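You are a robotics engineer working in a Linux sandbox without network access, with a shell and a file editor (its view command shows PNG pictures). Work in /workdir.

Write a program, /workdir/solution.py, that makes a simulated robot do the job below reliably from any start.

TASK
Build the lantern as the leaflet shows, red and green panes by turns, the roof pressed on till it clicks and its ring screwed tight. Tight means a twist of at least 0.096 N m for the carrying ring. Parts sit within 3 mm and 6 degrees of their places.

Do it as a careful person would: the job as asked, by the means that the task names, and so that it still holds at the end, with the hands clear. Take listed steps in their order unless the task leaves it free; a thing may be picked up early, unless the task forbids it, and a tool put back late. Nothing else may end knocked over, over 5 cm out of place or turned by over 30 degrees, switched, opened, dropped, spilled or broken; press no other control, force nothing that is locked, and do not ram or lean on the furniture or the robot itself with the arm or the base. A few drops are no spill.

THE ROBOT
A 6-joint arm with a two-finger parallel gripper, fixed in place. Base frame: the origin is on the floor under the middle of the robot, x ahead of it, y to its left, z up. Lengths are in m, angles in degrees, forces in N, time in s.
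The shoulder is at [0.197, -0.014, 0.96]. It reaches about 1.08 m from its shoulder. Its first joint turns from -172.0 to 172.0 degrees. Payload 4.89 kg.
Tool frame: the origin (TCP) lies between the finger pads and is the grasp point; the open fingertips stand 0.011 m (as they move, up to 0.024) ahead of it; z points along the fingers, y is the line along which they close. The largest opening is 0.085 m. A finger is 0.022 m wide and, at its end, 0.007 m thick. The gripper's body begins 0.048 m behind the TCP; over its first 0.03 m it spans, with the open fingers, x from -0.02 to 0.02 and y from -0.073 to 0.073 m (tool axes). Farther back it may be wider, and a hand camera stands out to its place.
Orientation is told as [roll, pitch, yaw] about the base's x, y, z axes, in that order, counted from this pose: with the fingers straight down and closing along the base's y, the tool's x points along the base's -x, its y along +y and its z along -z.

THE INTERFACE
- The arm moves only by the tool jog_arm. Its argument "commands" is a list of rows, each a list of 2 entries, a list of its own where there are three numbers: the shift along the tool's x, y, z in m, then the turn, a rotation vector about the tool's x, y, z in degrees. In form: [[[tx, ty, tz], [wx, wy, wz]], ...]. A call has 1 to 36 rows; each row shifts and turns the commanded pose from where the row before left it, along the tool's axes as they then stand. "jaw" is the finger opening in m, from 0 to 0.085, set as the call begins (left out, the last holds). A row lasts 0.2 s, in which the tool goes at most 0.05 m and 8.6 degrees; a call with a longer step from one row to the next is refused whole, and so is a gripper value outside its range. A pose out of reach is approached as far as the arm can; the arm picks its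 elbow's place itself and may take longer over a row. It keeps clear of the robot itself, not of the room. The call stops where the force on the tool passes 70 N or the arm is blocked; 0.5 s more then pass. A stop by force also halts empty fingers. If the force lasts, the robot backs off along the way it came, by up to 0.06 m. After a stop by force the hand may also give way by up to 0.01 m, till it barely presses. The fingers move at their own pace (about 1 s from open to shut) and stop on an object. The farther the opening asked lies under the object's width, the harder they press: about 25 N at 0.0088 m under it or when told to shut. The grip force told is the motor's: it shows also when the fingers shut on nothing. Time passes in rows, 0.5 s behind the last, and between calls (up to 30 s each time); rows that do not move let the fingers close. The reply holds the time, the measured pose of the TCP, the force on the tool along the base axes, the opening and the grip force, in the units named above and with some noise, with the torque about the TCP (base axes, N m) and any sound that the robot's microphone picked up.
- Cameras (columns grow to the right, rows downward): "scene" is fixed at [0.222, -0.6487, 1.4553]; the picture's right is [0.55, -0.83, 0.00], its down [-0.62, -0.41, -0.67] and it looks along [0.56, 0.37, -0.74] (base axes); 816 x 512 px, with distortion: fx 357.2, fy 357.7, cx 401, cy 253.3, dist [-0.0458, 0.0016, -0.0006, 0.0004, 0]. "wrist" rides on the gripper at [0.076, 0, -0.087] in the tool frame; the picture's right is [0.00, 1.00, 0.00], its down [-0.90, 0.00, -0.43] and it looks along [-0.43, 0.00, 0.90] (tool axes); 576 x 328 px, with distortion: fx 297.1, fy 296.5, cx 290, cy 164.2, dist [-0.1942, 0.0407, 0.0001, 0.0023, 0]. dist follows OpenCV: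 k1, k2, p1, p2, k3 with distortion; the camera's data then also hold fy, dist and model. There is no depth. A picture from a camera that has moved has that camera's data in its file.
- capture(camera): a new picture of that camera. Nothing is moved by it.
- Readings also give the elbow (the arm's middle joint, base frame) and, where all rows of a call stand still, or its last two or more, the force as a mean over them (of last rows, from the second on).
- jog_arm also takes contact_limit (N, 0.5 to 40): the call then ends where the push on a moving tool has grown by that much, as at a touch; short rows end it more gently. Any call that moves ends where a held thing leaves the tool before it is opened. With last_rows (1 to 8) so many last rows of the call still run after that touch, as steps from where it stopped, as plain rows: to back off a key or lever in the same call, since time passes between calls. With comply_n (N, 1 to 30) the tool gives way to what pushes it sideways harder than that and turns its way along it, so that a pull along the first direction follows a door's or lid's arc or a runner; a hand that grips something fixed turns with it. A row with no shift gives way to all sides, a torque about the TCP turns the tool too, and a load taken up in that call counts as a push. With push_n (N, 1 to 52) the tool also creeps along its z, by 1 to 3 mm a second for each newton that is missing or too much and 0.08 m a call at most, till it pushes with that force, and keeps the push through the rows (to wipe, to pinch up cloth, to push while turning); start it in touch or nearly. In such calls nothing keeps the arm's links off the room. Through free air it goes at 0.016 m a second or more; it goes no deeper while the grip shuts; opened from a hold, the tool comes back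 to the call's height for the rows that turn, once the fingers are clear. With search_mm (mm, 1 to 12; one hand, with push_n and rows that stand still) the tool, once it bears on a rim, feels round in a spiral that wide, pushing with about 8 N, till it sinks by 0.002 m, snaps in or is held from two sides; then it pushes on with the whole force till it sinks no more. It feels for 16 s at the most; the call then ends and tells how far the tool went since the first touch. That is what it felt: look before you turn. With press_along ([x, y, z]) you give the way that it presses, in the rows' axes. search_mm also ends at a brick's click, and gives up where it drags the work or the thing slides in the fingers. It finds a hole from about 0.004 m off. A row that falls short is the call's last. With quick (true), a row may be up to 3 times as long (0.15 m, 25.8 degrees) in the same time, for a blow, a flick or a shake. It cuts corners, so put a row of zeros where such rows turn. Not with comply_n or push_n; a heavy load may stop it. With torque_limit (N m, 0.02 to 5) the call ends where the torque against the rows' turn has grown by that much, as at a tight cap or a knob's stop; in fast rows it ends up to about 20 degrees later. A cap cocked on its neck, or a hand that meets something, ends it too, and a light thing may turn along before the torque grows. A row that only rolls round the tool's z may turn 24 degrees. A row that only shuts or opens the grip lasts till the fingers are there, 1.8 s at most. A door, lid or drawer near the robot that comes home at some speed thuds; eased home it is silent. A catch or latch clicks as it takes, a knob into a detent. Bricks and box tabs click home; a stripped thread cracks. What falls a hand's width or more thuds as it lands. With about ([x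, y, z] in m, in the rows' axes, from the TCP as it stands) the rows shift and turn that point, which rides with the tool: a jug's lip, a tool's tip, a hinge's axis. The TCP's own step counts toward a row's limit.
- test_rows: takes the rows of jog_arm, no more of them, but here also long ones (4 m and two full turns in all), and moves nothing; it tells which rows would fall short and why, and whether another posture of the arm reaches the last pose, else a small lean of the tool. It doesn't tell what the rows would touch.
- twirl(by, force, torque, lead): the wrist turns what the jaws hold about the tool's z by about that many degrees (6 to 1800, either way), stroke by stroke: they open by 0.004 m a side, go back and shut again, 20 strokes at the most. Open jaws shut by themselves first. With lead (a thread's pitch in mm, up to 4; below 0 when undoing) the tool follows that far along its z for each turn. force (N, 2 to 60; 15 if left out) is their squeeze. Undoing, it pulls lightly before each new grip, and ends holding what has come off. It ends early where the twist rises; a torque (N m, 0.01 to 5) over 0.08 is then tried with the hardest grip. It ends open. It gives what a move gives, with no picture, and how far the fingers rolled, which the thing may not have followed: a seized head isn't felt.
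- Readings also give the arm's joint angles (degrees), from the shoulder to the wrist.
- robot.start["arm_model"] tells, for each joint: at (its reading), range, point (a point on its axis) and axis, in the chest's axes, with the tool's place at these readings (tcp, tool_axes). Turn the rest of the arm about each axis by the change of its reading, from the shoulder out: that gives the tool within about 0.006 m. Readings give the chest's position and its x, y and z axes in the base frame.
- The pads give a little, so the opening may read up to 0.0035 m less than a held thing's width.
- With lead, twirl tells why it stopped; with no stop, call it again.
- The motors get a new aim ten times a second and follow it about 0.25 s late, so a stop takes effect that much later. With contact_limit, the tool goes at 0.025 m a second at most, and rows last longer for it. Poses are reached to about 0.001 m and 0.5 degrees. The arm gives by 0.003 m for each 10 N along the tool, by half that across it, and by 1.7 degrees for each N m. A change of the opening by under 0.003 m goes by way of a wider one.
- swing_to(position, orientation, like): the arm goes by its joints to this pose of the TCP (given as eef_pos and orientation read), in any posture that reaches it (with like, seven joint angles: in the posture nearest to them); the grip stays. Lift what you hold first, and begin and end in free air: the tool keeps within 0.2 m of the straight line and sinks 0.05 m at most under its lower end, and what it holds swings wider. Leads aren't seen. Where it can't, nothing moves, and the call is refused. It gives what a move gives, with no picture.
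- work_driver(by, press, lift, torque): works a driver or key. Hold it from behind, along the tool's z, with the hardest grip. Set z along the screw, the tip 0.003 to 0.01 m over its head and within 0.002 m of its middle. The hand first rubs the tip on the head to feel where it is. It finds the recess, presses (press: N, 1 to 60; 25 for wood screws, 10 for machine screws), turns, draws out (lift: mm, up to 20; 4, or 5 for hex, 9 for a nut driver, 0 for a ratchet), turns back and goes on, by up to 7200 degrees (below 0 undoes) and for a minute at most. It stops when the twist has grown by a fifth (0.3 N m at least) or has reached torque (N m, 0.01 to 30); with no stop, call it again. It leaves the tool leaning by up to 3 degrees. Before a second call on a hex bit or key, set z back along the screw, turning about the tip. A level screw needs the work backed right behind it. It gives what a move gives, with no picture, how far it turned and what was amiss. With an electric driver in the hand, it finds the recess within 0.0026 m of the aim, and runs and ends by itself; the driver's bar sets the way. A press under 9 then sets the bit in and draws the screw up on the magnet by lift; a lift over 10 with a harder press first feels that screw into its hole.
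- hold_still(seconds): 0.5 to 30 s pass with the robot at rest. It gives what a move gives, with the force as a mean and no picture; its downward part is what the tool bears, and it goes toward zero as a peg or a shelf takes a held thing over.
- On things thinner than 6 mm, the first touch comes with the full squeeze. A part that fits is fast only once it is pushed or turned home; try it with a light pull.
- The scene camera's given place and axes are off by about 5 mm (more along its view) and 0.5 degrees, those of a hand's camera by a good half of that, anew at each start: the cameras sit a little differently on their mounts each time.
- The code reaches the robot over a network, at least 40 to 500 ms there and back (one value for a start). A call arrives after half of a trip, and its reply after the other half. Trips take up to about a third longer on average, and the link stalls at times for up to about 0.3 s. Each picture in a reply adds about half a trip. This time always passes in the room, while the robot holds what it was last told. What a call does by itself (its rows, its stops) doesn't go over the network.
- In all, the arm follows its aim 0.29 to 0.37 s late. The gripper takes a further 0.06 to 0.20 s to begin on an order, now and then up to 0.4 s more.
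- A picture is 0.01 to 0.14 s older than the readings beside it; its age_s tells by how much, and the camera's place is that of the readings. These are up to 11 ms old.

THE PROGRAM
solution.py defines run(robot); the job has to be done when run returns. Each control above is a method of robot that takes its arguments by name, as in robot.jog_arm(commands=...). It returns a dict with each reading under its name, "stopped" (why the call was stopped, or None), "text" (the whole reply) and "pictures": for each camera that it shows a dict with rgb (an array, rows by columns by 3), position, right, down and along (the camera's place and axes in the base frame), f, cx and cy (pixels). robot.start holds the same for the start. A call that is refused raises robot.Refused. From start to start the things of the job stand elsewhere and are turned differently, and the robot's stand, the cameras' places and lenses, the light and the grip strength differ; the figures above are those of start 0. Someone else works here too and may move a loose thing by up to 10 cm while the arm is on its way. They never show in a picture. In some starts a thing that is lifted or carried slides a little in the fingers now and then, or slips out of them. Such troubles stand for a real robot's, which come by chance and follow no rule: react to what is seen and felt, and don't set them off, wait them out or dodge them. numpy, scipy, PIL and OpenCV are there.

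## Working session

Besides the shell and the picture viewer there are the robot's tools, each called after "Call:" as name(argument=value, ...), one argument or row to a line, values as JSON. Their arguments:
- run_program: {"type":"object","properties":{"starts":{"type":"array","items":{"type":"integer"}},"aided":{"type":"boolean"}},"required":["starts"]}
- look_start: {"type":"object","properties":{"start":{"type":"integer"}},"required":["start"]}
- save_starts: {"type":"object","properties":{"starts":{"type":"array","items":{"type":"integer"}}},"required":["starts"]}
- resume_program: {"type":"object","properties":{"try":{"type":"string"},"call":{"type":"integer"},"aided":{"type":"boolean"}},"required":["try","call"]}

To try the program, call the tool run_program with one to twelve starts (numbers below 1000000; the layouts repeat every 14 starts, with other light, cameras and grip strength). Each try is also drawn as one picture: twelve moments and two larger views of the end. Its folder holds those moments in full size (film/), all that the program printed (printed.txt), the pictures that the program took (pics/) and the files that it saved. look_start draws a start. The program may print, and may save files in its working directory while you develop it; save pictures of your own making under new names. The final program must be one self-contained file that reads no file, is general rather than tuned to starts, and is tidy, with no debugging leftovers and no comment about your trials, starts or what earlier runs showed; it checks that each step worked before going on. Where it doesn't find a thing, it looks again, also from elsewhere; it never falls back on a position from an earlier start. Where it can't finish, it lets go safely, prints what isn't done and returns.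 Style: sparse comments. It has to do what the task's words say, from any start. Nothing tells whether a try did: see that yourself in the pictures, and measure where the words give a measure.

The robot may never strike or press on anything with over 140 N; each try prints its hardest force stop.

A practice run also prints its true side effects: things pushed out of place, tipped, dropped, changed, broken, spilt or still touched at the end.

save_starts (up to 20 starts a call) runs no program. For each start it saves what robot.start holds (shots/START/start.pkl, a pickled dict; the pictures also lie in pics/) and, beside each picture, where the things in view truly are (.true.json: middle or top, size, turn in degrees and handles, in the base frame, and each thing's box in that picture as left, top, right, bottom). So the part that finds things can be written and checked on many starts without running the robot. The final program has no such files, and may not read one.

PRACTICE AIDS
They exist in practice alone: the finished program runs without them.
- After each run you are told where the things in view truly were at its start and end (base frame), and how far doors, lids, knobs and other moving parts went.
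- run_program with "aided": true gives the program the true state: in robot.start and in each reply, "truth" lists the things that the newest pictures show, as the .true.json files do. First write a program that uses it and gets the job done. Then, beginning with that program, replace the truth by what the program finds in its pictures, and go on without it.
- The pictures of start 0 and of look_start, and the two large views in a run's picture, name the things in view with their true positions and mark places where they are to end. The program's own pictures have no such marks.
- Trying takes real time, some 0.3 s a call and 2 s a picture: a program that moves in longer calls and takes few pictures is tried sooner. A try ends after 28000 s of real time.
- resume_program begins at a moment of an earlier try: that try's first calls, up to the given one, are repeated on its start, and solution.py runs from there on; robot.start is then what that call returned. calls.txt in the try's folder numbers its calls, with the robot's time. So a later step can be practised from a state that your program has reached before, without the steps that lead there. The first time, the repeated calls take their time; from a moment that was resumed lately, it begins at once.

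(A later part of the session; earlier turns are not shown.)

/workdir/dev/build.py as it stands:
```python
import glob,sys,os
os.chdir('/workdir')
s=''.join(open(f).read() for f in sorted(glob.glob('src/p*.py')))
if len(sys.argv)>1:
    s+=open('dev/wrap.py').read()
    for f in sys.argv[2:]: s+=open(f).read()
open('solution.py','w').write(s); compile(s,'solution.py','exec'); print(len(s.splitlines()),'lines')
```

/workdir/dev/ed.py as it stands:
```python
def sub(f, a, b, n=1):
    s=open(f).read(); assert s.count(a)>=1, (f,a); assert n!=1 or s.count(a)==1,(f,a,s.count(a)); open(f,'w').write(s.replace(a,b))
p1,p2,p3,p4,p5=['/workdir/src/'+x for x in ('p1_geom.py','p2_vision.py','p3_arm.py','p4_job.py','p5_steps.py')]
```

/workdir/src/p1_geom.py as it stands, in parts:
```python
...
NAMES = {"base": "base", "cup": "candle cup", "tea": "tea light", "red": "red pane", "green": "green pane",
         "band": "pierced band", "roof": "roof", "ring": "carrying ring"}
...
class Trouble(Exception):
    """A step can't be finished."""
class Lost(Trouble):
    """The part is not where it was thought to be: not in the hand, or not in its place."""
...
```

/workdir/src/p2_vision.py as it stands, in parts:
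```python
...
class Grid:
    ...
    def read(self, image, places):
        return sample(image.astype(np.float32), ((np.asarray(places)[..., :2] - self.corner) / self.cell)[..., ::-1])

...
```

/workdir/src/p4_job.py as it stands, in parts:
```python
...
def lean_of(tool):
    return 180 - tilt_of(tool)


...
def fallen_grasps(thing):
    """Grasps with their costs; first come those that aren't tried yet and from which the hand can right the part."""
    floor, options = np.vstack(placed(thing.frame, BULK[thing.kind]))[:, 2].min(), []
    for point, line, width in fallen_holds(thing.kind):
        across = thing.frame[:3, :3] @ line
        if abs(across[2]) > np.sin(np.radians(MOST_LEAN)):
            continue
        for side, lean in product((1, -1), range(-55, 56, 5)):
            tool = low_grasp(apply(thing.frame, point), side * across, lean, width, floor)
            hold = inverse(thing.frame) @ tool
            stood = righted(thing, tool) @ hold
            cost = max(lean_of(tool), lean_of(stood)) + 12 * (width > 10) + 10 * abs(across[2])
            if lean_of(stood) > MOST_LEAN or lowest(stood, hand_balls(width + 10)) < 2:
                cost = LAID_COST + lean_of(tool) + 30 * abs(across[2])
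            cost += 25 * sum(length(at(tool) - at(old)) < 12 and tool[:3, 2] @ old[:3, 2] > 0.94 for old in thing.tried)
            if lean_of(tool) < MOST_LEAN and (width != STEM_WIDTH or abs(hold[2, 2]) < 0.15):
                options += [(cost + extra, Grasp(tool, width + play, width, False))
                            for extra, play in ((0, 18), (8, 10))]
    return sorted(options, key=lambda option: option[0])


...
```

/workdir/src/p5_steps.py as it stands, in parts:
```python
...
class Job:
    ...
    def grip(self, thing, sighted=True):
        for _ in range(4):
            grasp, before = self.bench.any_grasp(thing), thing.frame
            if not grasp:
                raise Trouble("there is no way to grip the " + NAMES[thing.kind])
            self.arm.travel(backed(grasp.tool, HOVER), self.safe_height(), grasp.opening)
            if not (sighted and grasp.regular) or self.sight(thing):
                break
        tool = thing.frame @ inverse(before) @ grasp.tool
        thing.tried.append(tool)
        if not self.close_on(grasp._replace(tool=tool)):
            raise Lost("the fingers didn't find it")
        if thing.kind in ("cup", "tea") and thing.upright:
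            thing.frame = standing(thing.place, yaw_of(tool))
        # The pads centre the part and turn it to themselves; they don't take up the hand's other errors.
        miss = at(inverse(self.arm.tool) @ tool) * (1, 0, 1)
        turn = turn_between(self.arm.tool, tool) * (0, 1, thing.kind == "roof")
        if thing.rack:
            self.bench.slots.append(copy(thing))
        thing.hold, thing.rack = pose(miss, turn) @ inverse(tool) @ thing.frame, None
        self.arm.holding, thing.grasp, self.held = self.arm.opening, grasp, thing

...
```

```bash
cd /workdir && python3 - <<'E'
exec(open('dev/ed.py').read())
sub(p4,"cost = max(lean_of(tool), lean_of(stood)) + 12","cost = max(lean_of(tool) + 5, lean_of(stood) - 5) + 12")
sub(p4,'"""Grasps with their costs; first come those that aren\'t tried yet and from which the hand can right the part."""','"""Grasps with their costs; first come the untried ones from which the hand can right the part."""')
sub(p5,'raise Trouble("there is no way to grip the " + NAMES[thing.kind])','raise Lost("there is no way to grip the " + NAMES[thing.kind])')
E
python3 dev/build.py dev && cat src/p2_vision.py
```

```text
1799 lines


# The layer in which each kind of thing shows: where it stands as it was laid out, and however it lies.
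COLOURS = {"tea": "white", "rack": "pale", "band": "grey", "red": "red", "green": "green",
           **dict.fromkeys(("base", "roof", "cup", "ring"), "brass")}
FALLEN_COLOURS = {**COLOURS, "tea": "metal", "band": "tin", "red": "red glass", "green": "green glass"}
EDGE_LAYERS = {"brass": "yellow", "white": "blue", "pale": "pale"}


class Shot:
    """A picture from the hand camera, with its colours measured against the table's wood."""

    def __init__(self, picture, tool, opening, eye):
        self.eye, self.tool = eye, tool
        self.rgb = picture["rgb"].astype(np.float32)
        self.told = pose(np.array(picture["position"]) * 1000)
        axes = np.array([picture["right"], picture["down"], picture["along"]]).T
        self.told[:3, :3] = Rotation.from_matrix(axes).as_matrix()
        self.focal = np.array([picture["f"], picture["fy"]])
        self.centre = np.array([picture["cx"], picture["cy"]])
        self.dist = np.array(picture["dist"], float)
        self.seen = 1 - self.silhouette(placed(tool, finger_shape(opening)), 4)
        self.layers = None

    @property
    def camera(self):
        return self.told @ self.eye.mount

    def flat(self, points):
        local = apply(inverse(self.camera), points)
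        return local[..., :2] / np.maximum(local[..., 2:], 5.0)

    def bend(self, flat):
        x, y = flat[..., 0], flat[..., 1]
        k1, k2, p1, p2 = self.dist[:4]
        r = np.minimum(x * x + y * y, 2.5)
        gain = 1 + r * (k1 + r * k2)
        bent = np.stack([x * gain + 2 * p1 * x * y + p2 * (r + 2 * x * x),
                         y * gain + p1 * (r + 2 * y * y) + 2 * p2 * x * y], -1)
        return bent * self.focal + self.centre

    def pixel(self, points):
        return self.bend(self.flat(points))

    def silhouette(self, parts, grow=0):
        mask = np.zeros(self.rgb.shape[:2], np.uint8)
        for part in parts:
            hull = cv2.convexHull(np.clip(self.flat(part), -3, 3).astype(np.float32))[:, 0]
            steps = np.linspace(0, 1, 6, endpoint=False)[:, None]
            rim = (hull[:, None] * (1 - steps) + np.roll(hull, -1, 0)[:, None] * steps).reshape(-1, 2)
            cv2.fillPoly(mask, [np.round(self.bend(rim)).astype(np.int32)], 1)
        return cv2.dilate(mask, disc(grow)).astype(np.float32)

    def __getitem__(self, name):
        if self.layers is None:
            self.layers = colour_layers(self.rgb / self.eye.wood)
        return self.layers[name]


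def disc(radius):
    return cv2.getStructuringElement(cv2.MORPH_ELLIPSE, (2 * radius + 1, 2 * radius + 1))


def ramp(value, low, high):
    return np.clip((value - low) / (high - low), 0, 1).astype(np.float32)


def wood_colour(shots):
    pixels = np.vstack([shot.rgb[::4, ::4].reshape(-1, 3) for shot in shots])
    red, green, blue = pixels.T
    brown = (red > 1.15 * green) & (red < 1.7 * green) & (green > 1.08 * blue) & (green < 1.6 * blue)
    wood = pixels[brown & (green > 45)]
    return np.median(wood / wood[:, 1:2], axis=0) * np.median(wood[:, 1])


def filled(mask):
    """The mask with its holes closed."""
    rims = cv2.findContours(mask.astype(np.uint8), cv2.RETR_EXTERNAL, cv2.CHAIN_APPROX_SIMPLE)[0]
    return cv2.drawContours(np.zeros(mask.shape, np.uint8), rims, -1, 1, -1)


def colour_layers(relative):
    red, green, blue = (relative[..., i].astype(np.float32) for i in range(3))
    light = 0.3 * red + 0.7 * green
    yellow = light - blue
    tint, warm = yellow / (light + 0.1), (red - green) / (light + 0.1)
    hue = cv2.GaussianBlur((green - 0.583 * red - 0.417 * blue) / (light + 0.1), (0, 0), 0.8)
    brass = ramp(tint, 0.2, 0.34) * ramp(warm, -0.5, -0.35) * ramp(hue, -0.02, 0.04)
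    near_brass = filled(cv2.morphologyEx((brass > 0.5).astype(np.uint8), cv2.MORPH_CLOSE, disc(5)))
    reddish, greenish = ramp(hue, -0.05, -0.1), ramp(hue, 0.09, 0.13) * ramp(warm, -0.25, -0.35)
    grey, white = ramp((blue - red) / (light + 0.1), 0.12, 0.3), ramp(blue, 1.9, 2.3) * ramp(tint, -0.1, -0.2)
    # A band's face may mirror the wood; then only its holes tell it from the grain.
    corners = cv2.cornerMinEigenVal(cv2.GaussianBlur(np.log(light + 0.3), (0, 0), 0.7), 7, ksize=3)
    pierced = ramp(np.sqrt(abs(corners) / np.percentile(corners, 35)), 3, 5)
    return {"light": light, "yellow": yellow, "tint": tint, "blue": blue, "grey": grey, "white": white,
            "tones": np.log(relative + 0.15).astype(np.float32),
            "brass": np.maximum(brass, near_brass * ramp(light, 1.7, 2.0)),
            "red": ramp(warm, 0.25, 0.45) * ramp(hue, -0.04, -0.1),
            "green": ramp(warm, -0.5, -0.7),
            "glass": np.maximum(reddish, greenish),
            "red glass": np.maximum(reddish, white),
            "green glass": np.maximum(greenish, white),
            "metal": grey * (1 - greenish),
            "tin": cv2.morphologyEx(np.maximum(grey * (1 - greenish), pierced), cv2.MORPH_CLOSE, disc(4)),
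            "pale": ramp(hue, 0.025, 0.045) * ramp(hue, 0.14, 0.11) * ramp(tint, -0.15, -0.05),
            "wood": ramp(abs(hue), 0.035, 0.02) * ramp(abs(tint), 0.2, 0.14) * ramp(light, 0.35, 0.5)}


class Eye:
    """What all pictures share: the error of the camera's mount and the wood's colour."""

    def __init__(self):
        self.mount, self.wood = np.eye(4), None


def sample(image, pixels):
    table = pixels.reshape(len(pixels) if pixels.ndim > 1 else 1, -1, 2).astype(np.float32)
    values = cv2.remap(image, table, None, cv2.INTER_LINEAR)
    return values.reshape(pixels.shape[:-1] + image.shape[2:])


class Grid:
    """A level square seen from above; index [i, j] runs along x and y."""

    def __init__(self, centre, half, cell):
        self.cell, self.count = cell, 8 * int(np.ceil(half / cell / 4))
        self.corner = np.array(centre[:2], float) - cell * (self.count - 1) / 2

    def place(self, index):
        return self.corner + np.asarray(index) * self.cell

    def places(self):
        return self.place(np.moveaxis(np.indices((self.count, self.count)), 0, -1))

    def read(self, image, places):
        return sample(image.astype(np.float32), ((np.asarray(places)[..., :2] - self.corner) / self.cell)[..., ::-1])

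    def warp(self, shot, image, z):
        nodes = self.place(np.moveaxis(np.indices((self.count // 8,) * 2), 0, -1) * 8 + 3.5)
        pixels = shot.pixel(np.dstack([nodes, np.full(nodes.shape[:2], z)]))
        return sample(image, cv2.resize(pixels.astype(np.float32), None, fx=8, fy=8))

    def views(self, shots, masks, z):
        """Each mask, and where it is valid, laid onto the plane z."""
        laid = np.array([self.warp(s, np.dstack([m * s.seen, s.seen]), z) for s, m in zip(shots, masks)])
        return laid[..., 0], laid[..., 1]

    def share(self, shots, masks, z):
        """The share of the pictures in which each cell falls into the mask."""
        hits, seen = self.views(shots, masks, z)
        return (hits.sum(0) + 0.05) / (seen.sum(0) + 0.15)


def table_height(grid, shots):
    """The height at which the wood's grain agrees between the pictures."""
    grains = [(cv2.GaussianBlur(s["light"], (0, 0), 2) - cv2.GaussianBlur(s["light"], (0, 0), 8))
              * cv2.erode(s["wood"], disc(6)) for s in shots]

    def agreement(z):
        laid = grid.views(shots, grains, z)[0]
        return (laid.sum(0) ** 2).sum() / (laid ** 2).sum()

    rough = max(np.arange(600.0, 901.0, 15.0), key=agreement)
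    return max(rough + np.arange(-9.0, 10.0, 3.0), key=agreement)


def probes(parts, count=260):
    """Points spread through a shape."""
    random = np.random.default_rng(0)
    sizes = np.array([length(np.ptp(part, axis=0)) for part in parts])
    points = []
    for part, size in zip(parts, sizes):
        corners = part[random.integers(len(part), size=(int(np.ceil(count * size / sizes.sum())), 3))]
        mixed = (corners * random.dirichlet([0.6] * 3, len(corners))[..., None]).sum(1)
        points.append(0.9 * mixed + 0.1 * part.mean(0))
    return np.vstack(points)


def search(grid, shots, masks, points, z, yaws, allowed):
    """Where, and turned how, the points fall best into the masks of all pictures."""
    level = np.round(points[:, 2] / 5).astype(int)
    pad = int(length(points[:, :2]).max() / grid.cell) + 2
    planes = {k: np.pad(grid.share(shots, masks, z + 5 * k), pad) for k in set(level)}
    best = (-1.0, None)
    for yaw in yaws:
        shifts = np.round(apply(standing((0, 0, 0), yaw), points)[:, :2] / grid.cell).astype(int) + pad
        score = sum(planes[k][i:i + grid.count, j:j + grid.count] for k, (i, j) in zip(level, shifts))
        score = cv2.GaussianBlur(score / len(points), (0, 0), 0.8) * allowed
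        index = np.unravel_index(score.argmax(), score.shape)
        if score[index] > best[0]:
            best = (float(score[index]), standing([*grid.place(index), z], yaw))
    return best


def tumble_search(grid, z, shots, colour, points, allowed, tilting, random):
    """The pose above the table, turned any way and perhaps tilted, in which the points fall best into the colour."""
    images = [cv2.GaussianBlur(np.dstack([shot[colour] * shot.seen, shot.seen]), (0, 0), 0.8) for shot in shots]
    floor = z + (0 if tilting else points[:, 2].min())
    middle, points = points.mean(0), random.permutation(points - points.mean(0))

    def share(tally):
        return (tally[..., 0] + 0.15) / (tally[..., 1] + 0.6)

    def score(places, turns, count):
        cloud = places[:, None] + points[:count] @ turns.transpose(0, 2, 1)
        tally = sum(sample(image, shot.pixel(cloud)) for shot, image in zip(shots, images))
        return share(tally).mean(1) - 0.05 * np.maximum(floor - cloud[..., 2].min(1), 0)

    levels = floor + np.arange(1, 130, grid.cell)
    volume = np.array([share(sum(grid.warp(shot, image, level) for shot, image in zip(shots, images))) * allowed
                       for level in levels])
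    chance = np.maximum(volume.ravel() - 0.6, 0).astype(float) ** 2 + 1e-12
    k, i, j = np.unravel_index(random.choice(volume.size, 12000, p=chance / chance.sum()), volume.shape)
    places, freedom = np.c_[grid.place(np.c_[i, j]), levels[k]], np.array([1, tilting, tilting])
    angles = random.random((len(places), 3)) * 360 * freedom
    steps = np.geomspace(8, 0.15, 26)
    for step, keep in zip(steps, np.geomspace(150, 10, len(steps)).astype(int)):
        turns = Rotation.from_euler("ZXZ", angles, degrees=True)
        scores = score(places, turns.as_matrix(), 50 if step > 3 else len(points))
        best = np.argsort(-scores)[:keep]
        found = pose(places[best[0]], turns[int(best[0])].as_rotvec(degrees=True))
        noise = random.normal(size=(6, keep, 6)) * step * random.random((6, keep, 1))
        noise[0] = 0
        places = (places[best] + noise[..., :3]).reshape(-1, 3)
        angles = (angles[best] + 2.5 * noise[..., 3:] * freedom).reshape(-1, 3)
    return float(scores.max()), found @ pose(-middle)


def outline(shot, parts, blockers=(), gap=3.0):
    """Points on the visible rim of the parts, with the rim's outward direction in the picture."""
    hulls, rim = [], []
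    for number, part in enumerate(list(parts) + list(blockers)):
        flat = shot.flat(part) * 300
        order = cv2.convexHull(flat.astype(np.float32), returnPoints=False)[:, 0]
        corner = flat[order]
        side = np.roll(corner, -1, 0) - corner
        size = length(side) + 1e-9
        normal = np.c_[side[:, 1], -side[:, 0]] / size[:, None]
        hulls.append((normal, (normal * corner).sum(1) + (2 if number >= len(parts) else 0)))
        if number < len(parts) and size.sum() < 5000:
            run = np.r_[0, np.cumsum(size)]
            along = np.arange(gap / 2, run[-1], gap)
            k = np.searchsorted(run, along) - 1
            u = ((along - run[k]) / size[k])[:, None]
            rim.append(np.c_[part[order[k]] * (1 - u) + part[np.roll(order, -1)[k]] * u, normal[k]])
    rim = np.vstack(rim + [np.zeros((0, 5))])
    flat = shot.flat(rim[:, :3]) * 300
    keep = length(flat) < 400
    for step in (0.3, 3.0):
        for normal, offset in hulls:
            keep &= ((flat + rim[:, 3:] * step) @ normal.T - offset).max(1) > 0
    flat, rim = flat[keep] / 300, rim[keep]
    pixels = shot.bend(flat)
    tangent = shot.bend(flat + np.c_[-rim[:, 4], rim[:, 3]] * 1e-3) - pixels
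    normal = np.c_[tangent[:, 1], -tangent[:, 0]] / length(tangent)[:, None]
    keep = sample(shot.seen, pixels + 4 * normal) > 0.99 if len(rim) else []
    return rim[keep, :3], pixels[keep], normal[keep]


def find_edges(shot, pixels, normal, colour, reach):
    """For each rim point, how far outward the colour really ends (nan where that isn't seen)."""
    steps = np.arange(-reach - 3, reach + 3.01, 0.5)
    line = pixels[:, None] + normal[:, None] * steps[:, None]
    beside = np.c_[-normal[:, 1], normal[:, 0]][:, None]
    strength = shot[EDGE_LAYERS.get(colour, "tones")]
    value = sum(sample(strength, line + beside * k) for k in (-1, 0, 1)) / 3
    drop, inside = value[:, 4:-8] - value[:, 8:-4], sample(shot[colour], line)
    if colour == "brass":
        tint = sample(shot["tint"], line)
        fits = (tint[:, 2:-10] > 0.25) & (tint[:, 11:-1] < 0.2) & (sample(shot["light"], line)[:, 11:-1] > 0.3)
    elif drop.ndim == 3:
        drop = 0.6 * length(drop)
        fits = inside[:, 2:-10] > 0.5
    else:
        fits = (inside[:, 1:-11] > 0.5) & (inside[:, 12:] < 0.5)
    fits[:, 1:-1] &= (drop[:, 1:-1] >= drop[:, 2:]) & (drop[:, 1:-1] > drop[:, :-2])
    fits[:, [0, -1]] = False
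    score = np.where(fits & (drop > 0.1), np.minimum(drop, 0.3) / (1 + (steps[6:-6] / reach) ** 2), 0)
    rows, k = np.arange(len(score)), np.clip(score.argmax(1), 1, drop.shape[1] - 2)
    before, peak, after = drop[rows, k - 1], drop[rows, k], drop[rows, k + 1]
    offset = steps[6:-6][k] + 0.25 * (before - after) / np.minimum(before - 2 * peak + after, -1e-6)
    return np.where(score[rows, k] > 0, offset, np.nan)


def refine(shots, shape, frame, spread, colour="brass", reaches=(8, 5, 3, 2, 2),
           pivot=None, blockers=(), calibrate=False):
    """Fits a shape's rim to the pictures. spread: how far it may shift and turn about the pivot's axes.

    Returns the pose and, for each picture, the share of the rim that was found where it should be.
    """
    eye, pivot = shots[0].eye, frame if pivot is None else pivot
    spread = np.r_[spread, np.array([3, 3, 3, 0.4, 0.4, 0.4]) * calibrate].astype(float)
    free, state = np.flatnonzero(spread), np.zeros(12)
    mount = eye.mount

    def moved_by(values):
        eye.mount = mount @ pose(values[6:9], values[9:])
        return pivot @ pose(values[:3], values[3:6]) @ inverse(pivot) @ frame

    for reach in reaches:
        now, marks, support = moved_by(state), [], []
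        for shot in shots:
            points, pixels, normal = outline(shot, placed(now, shape), placed(now, blockers))
            offset = find_edges(shot, pixels, normal, colour, reach) if len(points) else np.zeros(0)
            good = np.isfinite(offset)
            support.append((abs(offset[good]) < 1).sum() / max(len(points), 20))
            marks.append((shot, apply(inverse(now), points[good]), normal[good],
                          (pixels[good] * normal[good]).sum(1) + offset[good]))

        def misfit(values):
            moved = moved_by(values)
            return np.concatenate([(s.pixel(apply(moved, p)) * n).sum(1) - e for s, p, n, e in marks])

        error = misfit(state)
        slope = np.stack([(misfit(state + np.eye(12)[i] * 0.01) - error) / 0.01 for i in free], 1)
        step, stiffness = np.zeros(len(free)), spread[free] ** -2
        for _ in range(6):
            weight = 1 / (1 + ((error + slope @ step) / (0.2 * reach)) ** 2)
            step = np.linalg.solve(slope.T @ (slope * weight[:, None]) + np.diag(stiffness),
                                   -slope.T @ (weight * error) - stiffness * state[free])
        state[free] += step
    return moved_by(state), np.array(support)


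def sight_sheet(shot, frame, height, colour, across=0.0, along=6.0, down=0.0):
    """Finds a sheet that is seen edge-on, within so much of the pose. Returns its pose and how plain it is."""
    def look(image, x, y, z):
        return sample(image, shot.pixel(apply(frame, np.stack(np.broadcast_arrays(x, y, z), -1))))

    half, mask = SHEET_WIDTH / 2, shot[colour]
    span = np.linspace(3 - half, half - 3, 16)
    ys = np.arange(-across, across + 0.1, 0.25)
    strips = look(mask, span, (ys[:, None] + [-2.5, -1, 0, 1, 2.5])[..., None], height).mean(2)
    y = ys[(strips @ [-1, 1, 1, 1, -1] - 0.01 * abs(ys)).argmax()]
    near = half * np.sign(at(inverse(frame) @ shot.camera)[0])
    x, z = np.meshgrid(np.arange(-along, along + 0.1, 0.2), np.arange(-down, down / 5 + 0.1, 0.25))
    tones = np.log(cv2.GaussianBlur(cv2.morphologyEx(shot.rgb, cv2.MORPH_OPEN, np.ones((5, 1))), (0, 0), 0.6) + 12)

    def edge(corner, outward):
        """How sharply the tone changes at a corner, after staying even up to it."""
        before, inner, outer, far = (look(tones, x + corner[0] + k * outward[0], y, z + corner[1] + k * outward[1])
                                     for k in (-2, -1, 1, -7))
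        return np.sqrt(length(inner - outer)) - 0.7 * np.sqrt(np.maximum(length(before - far), 0.2))

    top = z + height
    inside = look(mask, x[..., None] + span, y, top[..., None]).mean(2)
    beyond = look(mask, x - near * 1.1, y, top)
    score = (edge((-near, height), (-near / half, 0)) + edge((near, height), (0.8 * near / half, 0))
             + 0.7 * edge((near, 0), (0, -2)) + inside - 0.7 * beyond - 0.5 * abs(x) / along - 0.005 * abs(z))
    best = np.unravel_index(score.argmax(), score.shape)
    return frame @ pose((x[best], y, z[best])), float(inside[best] - 0.5 * beyond[best])


def pane_colour(shots, frame):
    points = apply(frame, probes(SHAPES["red"], 60))
    return max(("red", "green"), key=lambda colour: sum(
        sample(shot[colour] * shot.seen, shot.pixel(points)).sum() for shot in shots))


def paper_mask(shot):
    """The leaflet: a large white patch, with its drawings."""
    mask = np.zeros(shot.seen.shape, np.uint8)
    white = (shot["white"] * (1 - shot["brass"]) * shot.seen > 0.5).astype(np.uint8)
    for rim in cv2.findContours(white, cv2.RETR_EXTERNAL, cv2.CHAIN_APPROX_SIMPLE)[0]:
        if cv2.contourArea(cv2.convexHull(rim)) > 1500:
            cv2.fillConvexPoly(mask, cv2.convexHull(rim), 1)
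    return cv2.dilate(mask, disc(3)).astype(np.float32)


def largest_patch(mask):
    count, labels, stats, _ = cv2.connectedComponentsWithStats(mask.astype(np.uint8))
    if count < 2:
        return np.zeros(mask.shape, np.uint8)
    return (labels == 1 + stats[1:, cv2.CC_STAT_AREA].argmax()).astype(np.uint8)


class Table:
    """The table's height, its top, and the strip that the leaflet takes up."""

    def __init__(self, shots):
        centre = np.mean([at(shot.tool) for shot in shots], axis=0)
        self.grid = Grid(centre, 620, 3)
        self.z = table_height(Grid(centre, 620, 5), shots)
        self.chart(shots)

    def chart(self, shots):
        wood = self.grid.views(shots, [np.maximum(s["wood"], s["pale"]) for s in shots], self.z)[0]
        top = largest_patch(cv2.morphologyEx((wood.max(0) > 0.6).astype(np.uint8), cv2.MORPH_OPEN, disc(6)))
        cv2.fillConvexPoly(top, cv2.convexHull(cv2.findNonZero(top)), 1)
        self.leaflet = largest_patch(self.grid.share(shots, [paper_mask(s) for s in shots], self.z) > 0.4)
        self.room = cv2.distanceTransform(top & (1 - self.leaflet), cv2.DIST_L2, 5) * self.grid.cell

    def allows(self, places, margin=6):
        return self.grid.read(self.room, places) > margin

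    def backdrop(self, shot):
        """The part of the picture that shows the table's top."""
        flat = np.moveaxis(np.indices(shot.seen.shape[::-1])[:, ::4, ::4], 0, -1).reshape(-1, 1, 2) + 1.5
        lens = np.array([[shot.focal[0], 0, shot.centre[0]], [0, shot.focal[1], shot.centre[1]], [0, 0, 1]])
        rays = np.c_[cv2.undistortPoints(flat, lens, shot.dist)[:, 0], np.ones(len(flat))] @ shot.camera[:3, :3].T
        rays = (rays / np.maximum(-rays[:, 2:], 0.01)).reshape(-1, shot.seen.shape[0] // 4, 3)
        eye, depth = at(shot.camera), at(shot.camera)[2] - self.z
        mask = self.allows(eye + rays * depth, 14)
        for height in np.arange(0, min(depth, LEAFLET_HEIGHT), 30):
            mask &= self.grid.read(self.leaflet, eye + rays * (depth - height)) < 0.5
        return cv2.resize(mask.T.astype(np.float32), shot.seen.shape[::-1])

    def leaflet_fence(self):
        """Upright cylinders along the leaflet's rim: x, y, radius, top."""
        rims = cv2.findContours(self.leaflet, cv2.RETR_EXTERNAL, cv2.CHAIN_APPROX_NONE)[0]
        rim = self.grid.place(np.vstack(rims)[::6, 0, ::-1]) if rims else np.zeros((0, 2))
        return np.c_[rim, np.tile((6, self.z + LEAFLET_HEIGHT), (len(rim), 1))]


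def looks(kind):
    """How a fallen part may show: its attitude (None for any), points in its colour, its shape."""
    upright, shape = np.eye(4), SHAPES[kind]
    if kind == "tea":
        wall = lathe([(19, z) for z in (1.5, 6, 11, 15.5)], 60)
        return [(upright, lathe([(18, TEA_HEIGHT), (10, TEA_HEIGHT)], 24), shape),
                (pose(UP * 19, (90, 0, 0)), wall[wall[:, 1] > 11], BULK[kind])]
    if kind not in SHEETS:
        return [(attitude, probes(shape, 200), shape) for attitude in (upright, None)]
    half, height = SHEET_WIDTH / 2, SHEETS[kind]
    face = box(np.linspace(1 - half, half - 1, 14), [0], np.linspace(1, height - 1, int(height / 4) + 1))
    rim = (abs(face[:, 0]) > half - 1.5) | (abs(face[:, 2] - height / 2) > height / 2 - 1.5)
    face = np.vstack([face[rim], face[rim], face[~rim][::3]])
    flat, sideways = pose((0, 0, SHEET_THICK / 2), (90, 0, 0)), pose((0, 0, half), (0, 90, 0))
    return [(attitude, face, shape) for attitude in (upright, flat, sideways, None)]


def wax_side(shots, frame):
    """A tea light's pose, the right way round: the top has the wick and, on its side, doesn't mirror the table."""
    def light(shot, place, radii):
        pixels = shot.pixel(apply(place, lathe([(r, TEA_HEIGHT) for r in radii], 24)))
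        facing = place[:3, 2] @ (at(shot.camera) - at(place)) > 30
        clear = min(sample(shot.seen * (1 - shot["brass"]), pixels)) > 0.5
        return sample(shot["light"], pixels) if facing and clear else np.full(1, np.nan)

    def wick(shot):
        return 1 - light(shot, frame, np.arange(0.5, 5, 0.5)).min() / light(shot, frame, [8]).min()

    def shine(place):
        return np.nanmax([1] + [np.median(light(shot, place, [5, 10, 15])) for shot in shots])

    flipped = frame @ pose(UP * TEA_HEIGHT, (180, 0, 0))
    if tilt_of(frame) > 45:
        return max((frame, flipped), key=shine)
    return frame if np.nanmax([0] + [wick(shot) for shot in shots]) > 0.1 else flipped


def masked(shots, colour, table, known):
    """The pictures without what the known things (kind, pose) hide, or show in that colour."""
    alike, others = [], []
    for kind, frame in known:
        if FALLEN_COLOURS.get(kind) == colour or (kind in ("tea", "rack") and colour != "brass"):
            alike += placed(frame, RACK_TABS if kind == "rack" else SHAPES[kind])
        if kind != "rack":
            others += placed(frame, SHAPES[kind])
    shots, blur = [copy(shot) for shot in shots], 4 * (colour == "tin")
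    for shot in shots:
        covered = shot.silhouette(others, 1 + blur) * (1 - shot["metal" if colour == "tin" else colour])
        hidden = np.maximum(shot.silhouette(alike, 3 + blur), covered)
        shot.seen = cv2.erode(shot.seen, disc(blur)) * table.backdrop(shot) * (1 - hidden)
    return shots


def locate(kind, shots, table, grid, known, searched=()):
    """Finds a part, however it lies, among the known things. Returns how plain it is, and its pose."""
    colour, results = FALLEN_COLOURS[kind], [(0.0, None)]
    shots, random = masked(shots, colour, table, known), np.random.default_rng(0)
    for attitude, points, shape in looks(kind):
        free, allowed = attitude is None, table.allows(grid.places())
        attitude = np.eye(4) if free else attitude
        for place in searched:
            allowed &= length(grid.places() - place[:2]) > 90
        for _ in range(6 if free else 3):
            share, frame = tumble_search(grid, table.z, shots, colour, apply(attitude, points), allowed, free, random)
            middle = apply(frame @ attitude, points.mean(0))
            frame, support = refine(shots, shape, frame @ attitude, (6, 6, 6, 15 * free, 15 * free, 15),
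                                    colour, (10, 7, 5, 3, 2, 2), pose(middle))
            twin = any(length(apply(place, points.mean(0)) - middle) < 8 for other, place in known if other == kind)
            sunk = np.vstack(placed(frame, shape))[:, 2].min() < table.z - 4
            plain = 0 if twin or sunk else share * np.sort(support)[-3:].mean() * (0.8 if free else 1)
            results.append((plain, wax_side(shots, frame) if kind == "tea" else frame))
            if share < 0.5 or plain > 0.45:
                break
            if plain < 0.15:
                allowed &= length(grid.places() - middle[:2]) > 25
    return max(results, key=lambda result: result[0])
```

Call:
run_program(
  starts=[112,113,114,115,116,117,118,119,120,121,122,123],
)

```text
start 112: the program ran to its end; ended at 658 s after 373 calls; force stops 0; side effects: none; picture: runs/030_start112/film.png
truly, at the start (base frame, m): lantern base middle [0.681, -0.349, 0.795], turned -113.0 degrees; red glass pane middle [0.841, -0.035, 0.779], turned -45.0 degrees; red glass pane middle [0.813, -0.064, 0.779], turned -45.0 degrees; green glass pane middle [0.785, -0.092, 0.779], turned -45.0 degrees; red glass pane middle [0.757, -0.12, 0.779], turned -45.0 degrees; green glass pane middle [0.728, -0.148, 0.779], turned -45.0 degrees; green glass pane middle [0.7, -0.177, 0.779], turned -45.0 degrees; pierced band middle [0.46, -0.417, 0.762], turned -45.0 degrees; pierced band middle [0.431, -0.445, 0.762], turned -45.0 degrees; pierced band middle [0.403, -0.474, 0.762], turned -45.0 degrees; pierced band middle [0.375, -0.502, 0.762], turned -45.0 degrees; pierced band middle [0.346, -0.53, 0.762], turned -45.0 degrees; pierced band middle [0.318, -0.559, 0.762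], turned -45.0 degrees; candle cup middle [0.898, -0.125, 0.765], turned -2.0 degrees; tea light middle [0.859, -0.205, 0.748], turned -41.0 degrees; lantern roof middle [0.6, -0.54, 0.777], turned 127.0 degrees
truly, at the end (base frame, m): lantern base middle [0.681, -0.349, 0.795], turned -113.0 degrees; red glass pane middle [0.661, -0.398, 0.789], turned -23.0 degrees; green glass pane middle [0.627, -0.355, 0.789], turned -83.0 degrees; pierced band middle [0.628, -0.356, 0.834], turned -83.0 degrees; pierced band middle [0.659, -0.398, 0.834], turned -23.0 degrees; lantern roof middle [0.681, -0.349, 0.879], turned 127.0 degrees; carrying ring middle [0.68, -0.349, 0.933], turned 141.0 degrees

start 113: the program ran to its end; ended at 960 s after 467 calls; force stops 0; side effects: none; picture: runs/030_start113/film.png
truly, at the start (base frame, m): lantern base middle [0.838, -0.272, 0.795], turned -133.0 degrees; red glass pane middle [0.983, 0.035, 0.779], turned -45.0 degrees; red glass pane middle [0.955, 0.007, 0.779], turned -45.0 degrees; green glass pane middle [0.926, -0.021, 0.779], turned -45.0 degrees; red glass pane middle [0.898, -0.05, 0.779], turned -45.0 degrees; green glass pane middle [0.87, -0.078, 0.779], turned -45.0 degrees; green glass pane middle [0.841, -0.106, 0.779], turned -45.0 degrees; pierced band middle [0.601, -0.346, 0.762], turned -45.0 degrees; pierced band middle [0.573, -0.375, 0.762], turned -45.0 degrees; pierced band middle [0.544, -0.403, 0.762], turned -45.0 degrees; pierced band middle [0.516, -0.431, 0.762], turned -45.0 degrees; pierced band middle [0.488, -0.46, 0.762], turned -45.0 degrees; pierced band middle [0.46, -0.488, 0.762], turned -45.0 degrees; candle cup middle [1.008, -0.034,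 0.765], turned 44.0 degrees; tea light middle [1.064, -0.084, 0.748], turned -134.0 degrees; lantern roof middle [0.722, -0.455, 0.777], turned 28.0 degrees
truly, at the end (base frame, m): lantern base middle [0.838, -0.272, 0.795], turned -133.0 degrees; red glass pane middle [0.785, -0.26, 0.789], turned -103.0 degrees; red glass pane middle [0.875, -0.233, 0.789], turned -43.0 degrees; green glass pane middle [0.822, -0.22, 0.789], turned 17.0 degrees; pierced band middle [0.786, -0.259, 0.834], turned -103.0 degrees; pierced band middle [0.822, -0.221, 0.834], turned 17.0 degrees; lantern roof middle [0.838, -0.272, 0.879], turned 47.0 degrees; carrying ring middle [0.838, -0.272, 0.933], turned -86.0 degrees

start 114: the program ran to its end; ended at 1019 s after 520 calls; force stops 0; side effects: none; picture: runs/030_start114/film.png
truly, at the start (base frame, m): lantern base middle [0.99, -0.31, 0.795], turned 56.0 degrees; red glass pane middle [0.983, -0.035, 0.779], turned -45.0 degrees; red glass pane middle [0.955, -0.064, 0.779], turned -45.0 degrees; green glass pane middle [0.926, -0.092, 0.779], turned -45.0 degrees; red glass pane middle [0.898, -0.12, 0.779], turned -45.0 degrees; green glass pane middle [0.87, -0.149, 0.779], turned -45.0 degrees; green glass pane middle [0.841, -0.177, 0.779], turned -45.0 degrees; pierced band middle [0.601, -0.417, 0.762], turned -45.0 degrees; pierced band middle [0.573, -0.445, 0.762], turned -45.0 degrees; pierced band middle [0.544, -0.474, 0.762], turned -45.0 degrees; pierced band middle [0.516, -0.502, 0.762], turned -45.0 degrees; pierced band middle [0.488, -0.53, 0.762], turned -45.0 degrees; pierced band middle [0.46, -0.559, 0.762], turned -45.0 degrees; candle cup middle [0.83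, -0.519, 0.765], turned 117.0 degrees; tea light middle [0.833, -0.386, 0.748], turned -167.0 degrees; lantern roof middle [0.66, -0.639, 0.777], turned 98.0 degrees
truly, at the end (base frame, m): lantern base middle [0.801, -0.34, 0.795], turned 25.0 degrees; red glass pane middle [0.757, -0.31, 0.789], turned 55.0 degrees; green glass pane middle [0.806, -0.286, 0.789], turned -5.0 degrees; pierced band middle [0.757, -0.31, 0.834], turned 55.0 degrees; pierced band middle [0.805, -0.287, 0.834], turned -5.0 degrees; lantern roof middle [0.801, -0.34, 0.879], turned 86.0 degrees; carrying ring middle [0.801, -0.34, 0.933], turned 146.0 degrees

start 115: the program ran to its end; ended at 1004 s after 595 calls; force stops 0; side effects: none; picture: runs/030_start115/film.png
truly, at the start (base frame, m): lantern base middle [0.867, -0.318, 0.795], turned 122.0 degrees; red glass pane middle [1.018, 0.0, 0.779], turned -45.0 degrees; red glass pane middle [0.99, -0.028, 0.779], turned -45.0 degrees; green glass pane middle [0.962, -0.057, 0.779], turned -45.0 degrees; red glass pane middle [0.933, -0.085, 0.779], turned -45.0 degrees; green glass pane middle [0.905, -0.113, 0.779], turned -45.0 degrees; green glass pane middle [0.877, -0.141, 0.779], turned -45.0 degrees; pierced band middle [0.636, -0.382, 0.762], turned -45.0 degrees; pierced band middle [0.608, -0.41, 0.762], turned -45.0 degrees; pierced band middle [0.58, -0.438, 0.762], turned -45.0 degrees; pierced band middle [0.552, -0.467, 0.762], turned -45.0 degrees; pierced band middle [0.523, -0.495, 0.762], turned -45.0 degrees; pierced band middle [0.495, -0.523, 0.762], turned -45.0 degrees; candle cup middle [1.119, -0.122, 0.765], turned 23.0 degrees; tea light middle [0.976, -0.178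, 0.748], turned 123.0 degrees; lantern roof middle [0.729, -0.568, 0.777], turned -129.0 degrees
truly, at the end (base frame, m): lantern base middle [0.811, -0.314, 0.795], turned 178.0 degrees; red glass pane middle [0.786, -0.266, 0.789], turned 28.0 degrees; green glass pane middle [0.758, -0.311, 0.789], turned -92.0 degrees; green glass pane middle [0.84, -0.269, 0.789], turned -32.0 degrees; pierced band middle [0.785, -0.266, 0.834], turned 28.0 degrees; pierced band middle [0.84, -0.268, 0.834], turned -32.0 degrees; pierced band middle [0.758, -0.312, 0.834], turned -92.0 degrees; lantern roof middle [0.811, -0.314, 0.879], turned -122.0 degrees; carrying ring middle [0.811, -0.314, 0.933], turned -28.0 degrees; leaflet middle [1.15, -0.526, 0.873], turned -124.0 degrees

start 116: the program ran to its end; ended at 822 s after 436 calls; force stops 0; side effects: none; picture: runs/030_start116/film.png
truly, at the start (base frame, m): lantern base middle [0.834, -0.338, 0.795], turned 50.0 degrees; red glass pane middle [0.877, 0.0, 0.779], turned -45.0 degrees; red glass pane middle [0.849, -0.028, 0.779], turned -45.0 degrees; green glass pane middle [0.82, -0.057, 0.779], turned -45.0 degrees; red glass pane middle [0.792, -0.085, 0.779], turned -45.0 degrees; green glass pane middle [0.764, -0.113, 0.779], turned -45.0 degrees; green glass pane middle [0.735, -0.141, 0.779], turned -45.0 degrees; pierced band middle [0.495, -0.382, 0.762], turned -45.0 degrees; pierced band middle [0.467, -0.41, 0.762], turned -45.0 degrees; pierced band middle [0.438, -0.438, 0.762], turned -45.0 degrees; pierced band middle [0.41, -0.467, 0.762], turned -45.0 degrees; pierced band middle [0.382, -0.495, 0.762], turned -45.0 degrees; pierced band middle [0.354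, -0.523, 0.762], turned -45.0 degrees; candle cup middle [0.909, -0.077, 0.765], turned 53.0 degrees; tea light middle [0.508, -0.242, 0.748], turned -136.0 degrees; lantern roof middle [0.582, -0.639, 0.777], turned -68.0 degrees
truly, at the end (base frame, m): lantern base middle [0.808, -0.346, 0.795], turned 42.0 degrees; red glass pane middle [0.756, -0.329, 0.789], turned 72.0 degrees; red glass pane middle [0.848, -0.31, 0.789], turned -48.0 degrees; green glass pane middle [0.796, -0.294, 0.789], turned 12.0 degrees; pierced band middle [0.796, -0.294, 0.834], turned 12.0 degrees; pierced band middle [0.756, -0.329, 0.834], turned -108.0 degrees; lantern roof middle [0.808, -0.346, 0.879], turned -78.0 degrees; carrying ring middle [0.808, -0.346, 0.933], turned -33.0 degrees; leaflet middle [1.017, -0.566, 0.873], turned -135.0 degrees

start 117: the program ran to its end; ended at 917 s after 495 calls; force stops 0; side effects: none; picture: runs/030_start117/film.png
truly, at the start (base frame, m): lantern base middle [0.874, -0.329, 0.795], turned 91.0 degrees; red glass pane middle [1.018, 0.071, 0.779], turned -45.0 degrees; red glass pane middle [0.99, 0.042, 0.779], turned -45.0 degrees; green glass pane middle [0.962, 0.014, 0.779], turned -45.0 degrees; red glass pane middle [0.933, -0.014, 0.779], turned -45.0 degrees; green glass pane middle [0.905, -0.042, 0.779], turned -45.0 degrees; green glass pane middle [0.877, -0.071, 0.779], turned -45.0 degrees; pierced band middle [0.636, -0.311, 0.762], turned -45.0 degrees; pierced band middle [0.608, -0.339, 0.762], turned -45.0 degrees; pierced band middle [0.58, -0.368, 0.762], turned -45.0 degrees; pierced band middle [0.552, -0.396, 0.762], turned -45.0 degrees; pierced band middle [0.523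, -0.424, 0.762], turned -45.0 degrees; pierced band middle [0.495, -0.453, 0.762], turned -45.0 degrees; candle cup middle [0.796, -0.196, 0.765], turned -33.0 degrees; tea light middle [0.972, -0.116, 0.748], turned -51.0 degrees; lantern roof middle [0.735, -0.478, 0.777], turned 23.0 degrees
truly, at the end (base frame, m): lantern base middle [0.816, -0.323, 0.795], turned 71.0 degrees; red glass pane middle [0.798, -0.373, 0.789], turned -19.0 degrees; green glass pane middle [0.763, -0.333, 0.789], turned -79.0 degrees; pierced band middle [0.799, -0.373, 0.834], turned -19.0 degrees; pierced band middle [0.763, -0.334, 0.834], turned -79.0 degrees; lantern roof middle [0.816, -0.323, 0.879], turned 11.0 degrees; carrying ring middle [0.816, -0.323, 0.933], turned -27.0 degrees; leaflet middle [1.105, -0.521, 0.873], turned -133.0 degrees

start 118: the program ran to its end; ended at 816 s after 470 calls; force stops 0; side effects: none; picture: runs/030_start118/film.png
truly, at the start (base frame, m): lantern base middle [0.763, -0.296, 0.795], turned -38.0 degrees; red glass pane middle [0.948, 0.0, 0.779], turned -45.0 degrees; red glass pane middle [0.919, -0.028, 0.779], turned -45.0 degrees; green glass pane middle [0.891, -0.057, 0.779], turned -45.0 degrees; red glass pane middle [0.863, -0.085, 0.779], turned -45.0 degrees; green glass pane middle [0.834, -0.113, 0.779], turned -45.0 degrees; green glass pane middle [0.806, -0.141, 0.779], turned -45.0 degrees; pierced band middle [0.566, -0.382, 0.762], turned -45.0 degrees; pierced band middle [0.537, -0.41, 0.762], turned -45.0 degrees; pierced band middle [0.509, -0.438, 0.762], turned -45.0 degrees; pierced band middle [0.481, -0.467, 0.762], turned -45.0 degrees; pierced band middle [0.453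, -0.495, 0.762], turned -45.0 degrees; pierced band middle [0.424, -0.523, 0.762], turned -45.0 degrees; candle cup middle [0.981, -0.288, 0.765], turned -101.0 degrees; tea light middle [0.967, -0.182, 0.748], turned 154.0 degrees; lantern roof middle [0.618, -0.559, 0.777], turned 113.0 degrees
truly, at the end (base frame, m): lantern base middle [0.763, -0.296, 0.795], turned -38.0 degrees; red glass pane middle [0.72, -0.263, 0.789], turned 52.0 degrees; green glass pane middle [0.77, -0.243, 0.789], turned -8.0 degrees; pierced band middle [0.721, -0.263, 0.834], turned 52.0 degrees; pierced band middle [0.77, -0.243, 0.834], turned -8.0 degrees; lantern roof middle [0.763, -0.296, 0.879], turned 142.0 degrees; carrying ring middle [0.763, -0.296, 0.933], turned -24.0 degrees; leaflet middle [0.968, -0.578, 0.873], turned -130.0 degrees

start 119: the program ran to its end; ended at 1007 s after 486 calls; force stops 0; side effects: none; picture: runs/030_start119/film.png
truly, at the start (base frame, m): lantern base middle [0.764, -0.259, 0.795], turned -139.0 degrees; red glass pane middle [0.983, 0.035, 0.779], turned -45.0 degrees; red glass pane middle [0.955, 0.007, 0.779], turned -45.0 degrees; green glass pane middle [0.926, -0.021, 0.779], turned -45.0 degrees; red glass pane middle [0.898, -0.05, 0.779], turned -45.0 degrees; green glass pane middle [0.87, -0.078, 0.779], turned -45.0 degrees; green glass pane middle [0.841, -0.106, 0.779], turned -45.0 degrees; pierced band middle [0.601, -0.346, 0.762], turned -45.0 degrees; pierced band middle [0.573, -0.375, 0.762], turned -45.0 degrees; pierced band middle [0.544, -0.403, 0.762], turned -45.0 degrees; pierced band middle [0.516, -0.431, 0.762], turned -45.0 degrees; pierced band middle [0.488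, -0.46, 0.762], turned -45.0 degrees; pierced band middle [0.46, -0.488, 0.762], turned -45.0 degrees; candle cup middle [0.92, -0.24, 0.765], turned -16.0 degrees; tea light middle [1.018, -0.277, 0.748], turned -19.0 degrees; lantern roof middle [0.726, -0.53, 0.777], turned 107.0 degrees
truly, at the end (base frame, m): lantern base middle [0.765, -0.257, 0.795], turned -138.0 degrees; red glass pane middle [0.714, -0.241, 0.789], turned -108.0 degrees; green glass pane middle [0.753, -0.205, 0.789], turned 12.0 degrees; pierced band middle [0.714, -0.24, 0.834], turned -108.0 degrees; pierced band middle [0.753, -0.205, 0.834], turned 12.0 degrees; lantern roof middle [0.765, -0.257, 0.879], turned 102.0 degrees; carrying ring middle [0.765, -0.257, 0.933], turned 113.0 degrees

start 120: the program ran to its end; ended at 899 s after 462 calls; force stops 0; side effects: none; picture: runs/030_start120/film.png
truly, at the start (base frame, m): lantern base middle [0.758, -0.332, 0.795], turned -63.0 degrees; red glass pane middle [0.912, -0.035, 0.779], turned -45.0 degrees; red glass pane middle [0.884, -0.064, 0.779], turned -45.0 degrees; green glass pane middle [0.856, -0.092, 0.779], turned -45.0 degrees; red glass pane middle [0.827, -0.12, 0.779], turned -45.0 degrees; green glass pane middle [0.799, -0.148, 0.779], turned -45.0 degrees; green glass pane middle [0.771, -0.177, 0.779], turned -45.0 degrees; pierced band middle [0.53, -0.417, 0.762], turned -45.0 degrees; pierced band middle [0.502, -0.445, 0.762], turned -45.0 degrees; pierced band middle [0.474, -0.474, 0.762], turned -45.0 degrees; pierced band middle [0.445, -0.502, 0.762], turned -45.0 degrees; pierced band middle [0.417, -0.53, 0.762], turned -45.0 degrees; pierced band middle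 [0.389, -0.559, 0.762], turned -45.0 degrees; candle cup middle [0.914, -0.24, 0.765], turned 131.0 degrees; tea light middle [0.682, -0.23, 0.748], turned 138.0 degrees; lantern roof middle [0.65, -0.507, 0.777], turned -71.0 degrees
truly, at the end (base frame, m): lantern base middle [0.758, -0.332, 0.795], turned -63.0 degrees; red glass pane middle [0.728, -0.376, 0.789], turned -34.0 degrees; green glass pane middle [0.705, -0.328, 0.789], turned -93.0 degrees; pierced band middle [0.705, -0.328, 0.834], turned -93.0 degrees; pierced band middle [0.729, -0.376, 0.834], turned 147.0 degrees; lantern roof middle [0.758, -0.332, 0.879], turned -64.0 degrees; carrying ring middle [0.758, -0.331, 0.933], turned 93.0 degrees; leaflet middle [0.91, -0.632, 0.873], turned -140.0 degrees

start 121: the program ran to its end; ended at 949 s after 460 calls; force stops 0; side effects: none; picture: runs/030_start121/film.png
truly, at the start (base frame, m): lantern base middle [0.748, -0.218, 0.795], turned 151.0 degrees; red glass pane middle [1.018, 0.071, 0.779], turned -45.0 degrees; red glass pane middle [0.99, 0.042, 0.779], turned -45.0 degrees; green glass pane middle [0.962, 0.014, 0.779], turned -45.0 degrees; red glass pane middle [0.933, -0.014, 0.779], turned -45.0 degrees; green glass pane middle [0.905, -0.042, 0.779], turned -45.0 degrees; green glass pane middle [0.877, -0.071, 0.779], turned -45.0 degrees; pierced band middle [0.636, -0.311, 0.762], turned -45.0 degrees; pierced band middle [0.608, -0.339, 0.762], turned -45.0 degrees; pierced band middle [0.58, -0.368, 0.762], turned -45.0 degrees; pierced band middle [0.552, -0.396, 0.762], turned -45.0 degrees; pierced band middle [0.523, -0.424, 0.762], turned -45.0 degrees; pierced band middle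 [0.495, -0.453, 0.762], turned -45.0 degrees; candle cup middle [0.896, -0.425, 0.765], turned -104.0 degrees; tea light middle [0.911, -0.247, 0.748], turned 19.0 degrees; lantern roof middle [0.711, -0.488, 0.777], turned -150.0 degrees
truly, at the end (base frame, m): lantern base middle [0.747, -0.218, 0.795], turned 152.0 degrees; red glass pane middle [0.7, -0.194, 0.789], turned 62.0 degrees; green glass pane middle [0.745, -0.165, 0.789], turned 2.0 degrees; pierced band middle [0.699, -0.193, 0.834], turned -118.0 degrees; pierced band middle [0.745, -0.165, 0.834], turned 2.0 degrees; lantern roof middle [0.747, -0.218, 0.879], turned -148.0 degrees; carrying ring middle [0.747, -0.218, 0.933], turned -22.0 degrees

start 122: the program ran to its end; ended at 966 s after 515 calls; force stops 0; side effects: none; picture: runs/030_start122/film.png
truly, at the start (base frame, m): lantern base middle [0.618, -0.238, 0.795], turned -33.0 degrees; red glass pane middle [0.841, -0.035, 0.779], turned -45.0 degrees; red glass pane middle [0.813, -0.064, 0.779], turned -45.0 degrees; green glass pane middle [0.785, -0.092, 0.779], turned -45.0 degrees; red glass pane middle [0.757, -0.12, 0.779], turned -45.0 degrees; green glass pane middle [0.728, -0.148, 0.779], turned -45.0 degrees; green glass pane middle [0.7, -0.177, 0.779], turned -45.0 degrees; pierced band middle [0.46, -0.417, 0.762], turned -45.0 degrees; pierced band middle [0.431, -0.445, 0.762], turned -45.0 degrees; pierced band middle [0.403, -0.474, 0.762], turned -45.0 degrees; pierced band middle [0.375, -0.502, 0.762], turned -45.0 degrees; pierced band middle [0.346, -0.53, 0.762], turned -45.0 degrees; pierced band middle [0.318, -0.559, 0.762], turned -45.0 degrees; candle cup middle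 [0.883, -0.182, 0.765], turned 113.0 degrees; tea light middle [0.802, 0.014, 0.748], turned -141.0 degrees; lantern roof middle [0.598, -0.537, 0.777], turned 167.0 degrees
truly, at the end (base frame, m): lantern base middle [0.606, -0.255, 0.795], turned -40.0 degrees; red glass pane middle [0.596, -0.307, 0.789], turned -10.0 degrees; green glass pane middle [0.555, -0.273, 0.789], turned -70.0 degrees; pierced band middle [0.596, -0.308, 0.834], turned -10.0 degrees; lantern roof middle [0.606, -0.255, 0.879], turned -160.0 degrees; carrying ring middle [0.605, -0.254, 0.933], turned 142.0 degrees

start 123: the program ran to its end; ended at 831 s after 452 calls; force stops 0; side effects: none; picture: runs/030_start123/film.png
truly, at the start (base frame, m): lantern base middle [0.807, -0.208, 0.795], turned 92.0 degrees; red glass pane middle [0.912, 0.106, 0.779], turned -45.0 degrees; red glass pane middle [0.884, 0.078, 0.779], turned -45.0 degrees; green glass pane middle [0.856, 0.049, 0.779], turned -45.0 degrees; red glass pane middle [0.827, 0.021, 0.779], turned -45.0 degrees; green glass pane middle [0.799, -0.007, 0.779], turned -45.0 degrees; green glass pane middle [0.771, -0.035, 0.779], turned -45.0 degrees; pierced band middle [0.53, -0.276, 0.762], turned -45.0 degrees; pierced band middle [0.502, -0.304, 0.762], turned -45.0 degrees; pierced band middle [0.474, -0.332, 0.762], turned -45.0 degrees; pierced band middle [0.445, -0.361, 0.762], turned -45.0 degrees; pierced band middle [0.417, -0.389, 0.762], turned -45.0 degrees; pierced band middle [0.389, -0.417, 0.762], turned -45.0 degrees; candle cup middle [0.659, -0.392, 0.765], turned -144.0 degrees; tea light middle [1.037, 0.06, 0.748], turned 75.0 degrees; lantern roof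 middle [0.634, -0.598, 0.777], turned 60.0 degrees
truly, at the end (base frame, m): lantern base middle [0.806, -0.208, 0.795], turned 92.0 degrees; red glass pane middle [0.758, -0.183, 0.789], turned 62.0 degrees; green glass pane middle [0.76, -0.236, 0.789], turned -58.0 degrees; green glass pane middle [0.804, -0.155, 0.789], turned 2.0 degrees; pierced band middle [0.804, -0.155, 0.834], turned 2.0 degrees; pierced band middle [0.759, -0.183, 0.834], turned 62.0 degrees; lantern roof middle [0.806, -0.208, 0.879], turned 91.0 degrees; carrying ring middle [0.806, -0.208, 0.933], turned 155.0 degrees; leaflet middle [0.966, -0.384, 0.873], turned -132.0 degrees
```

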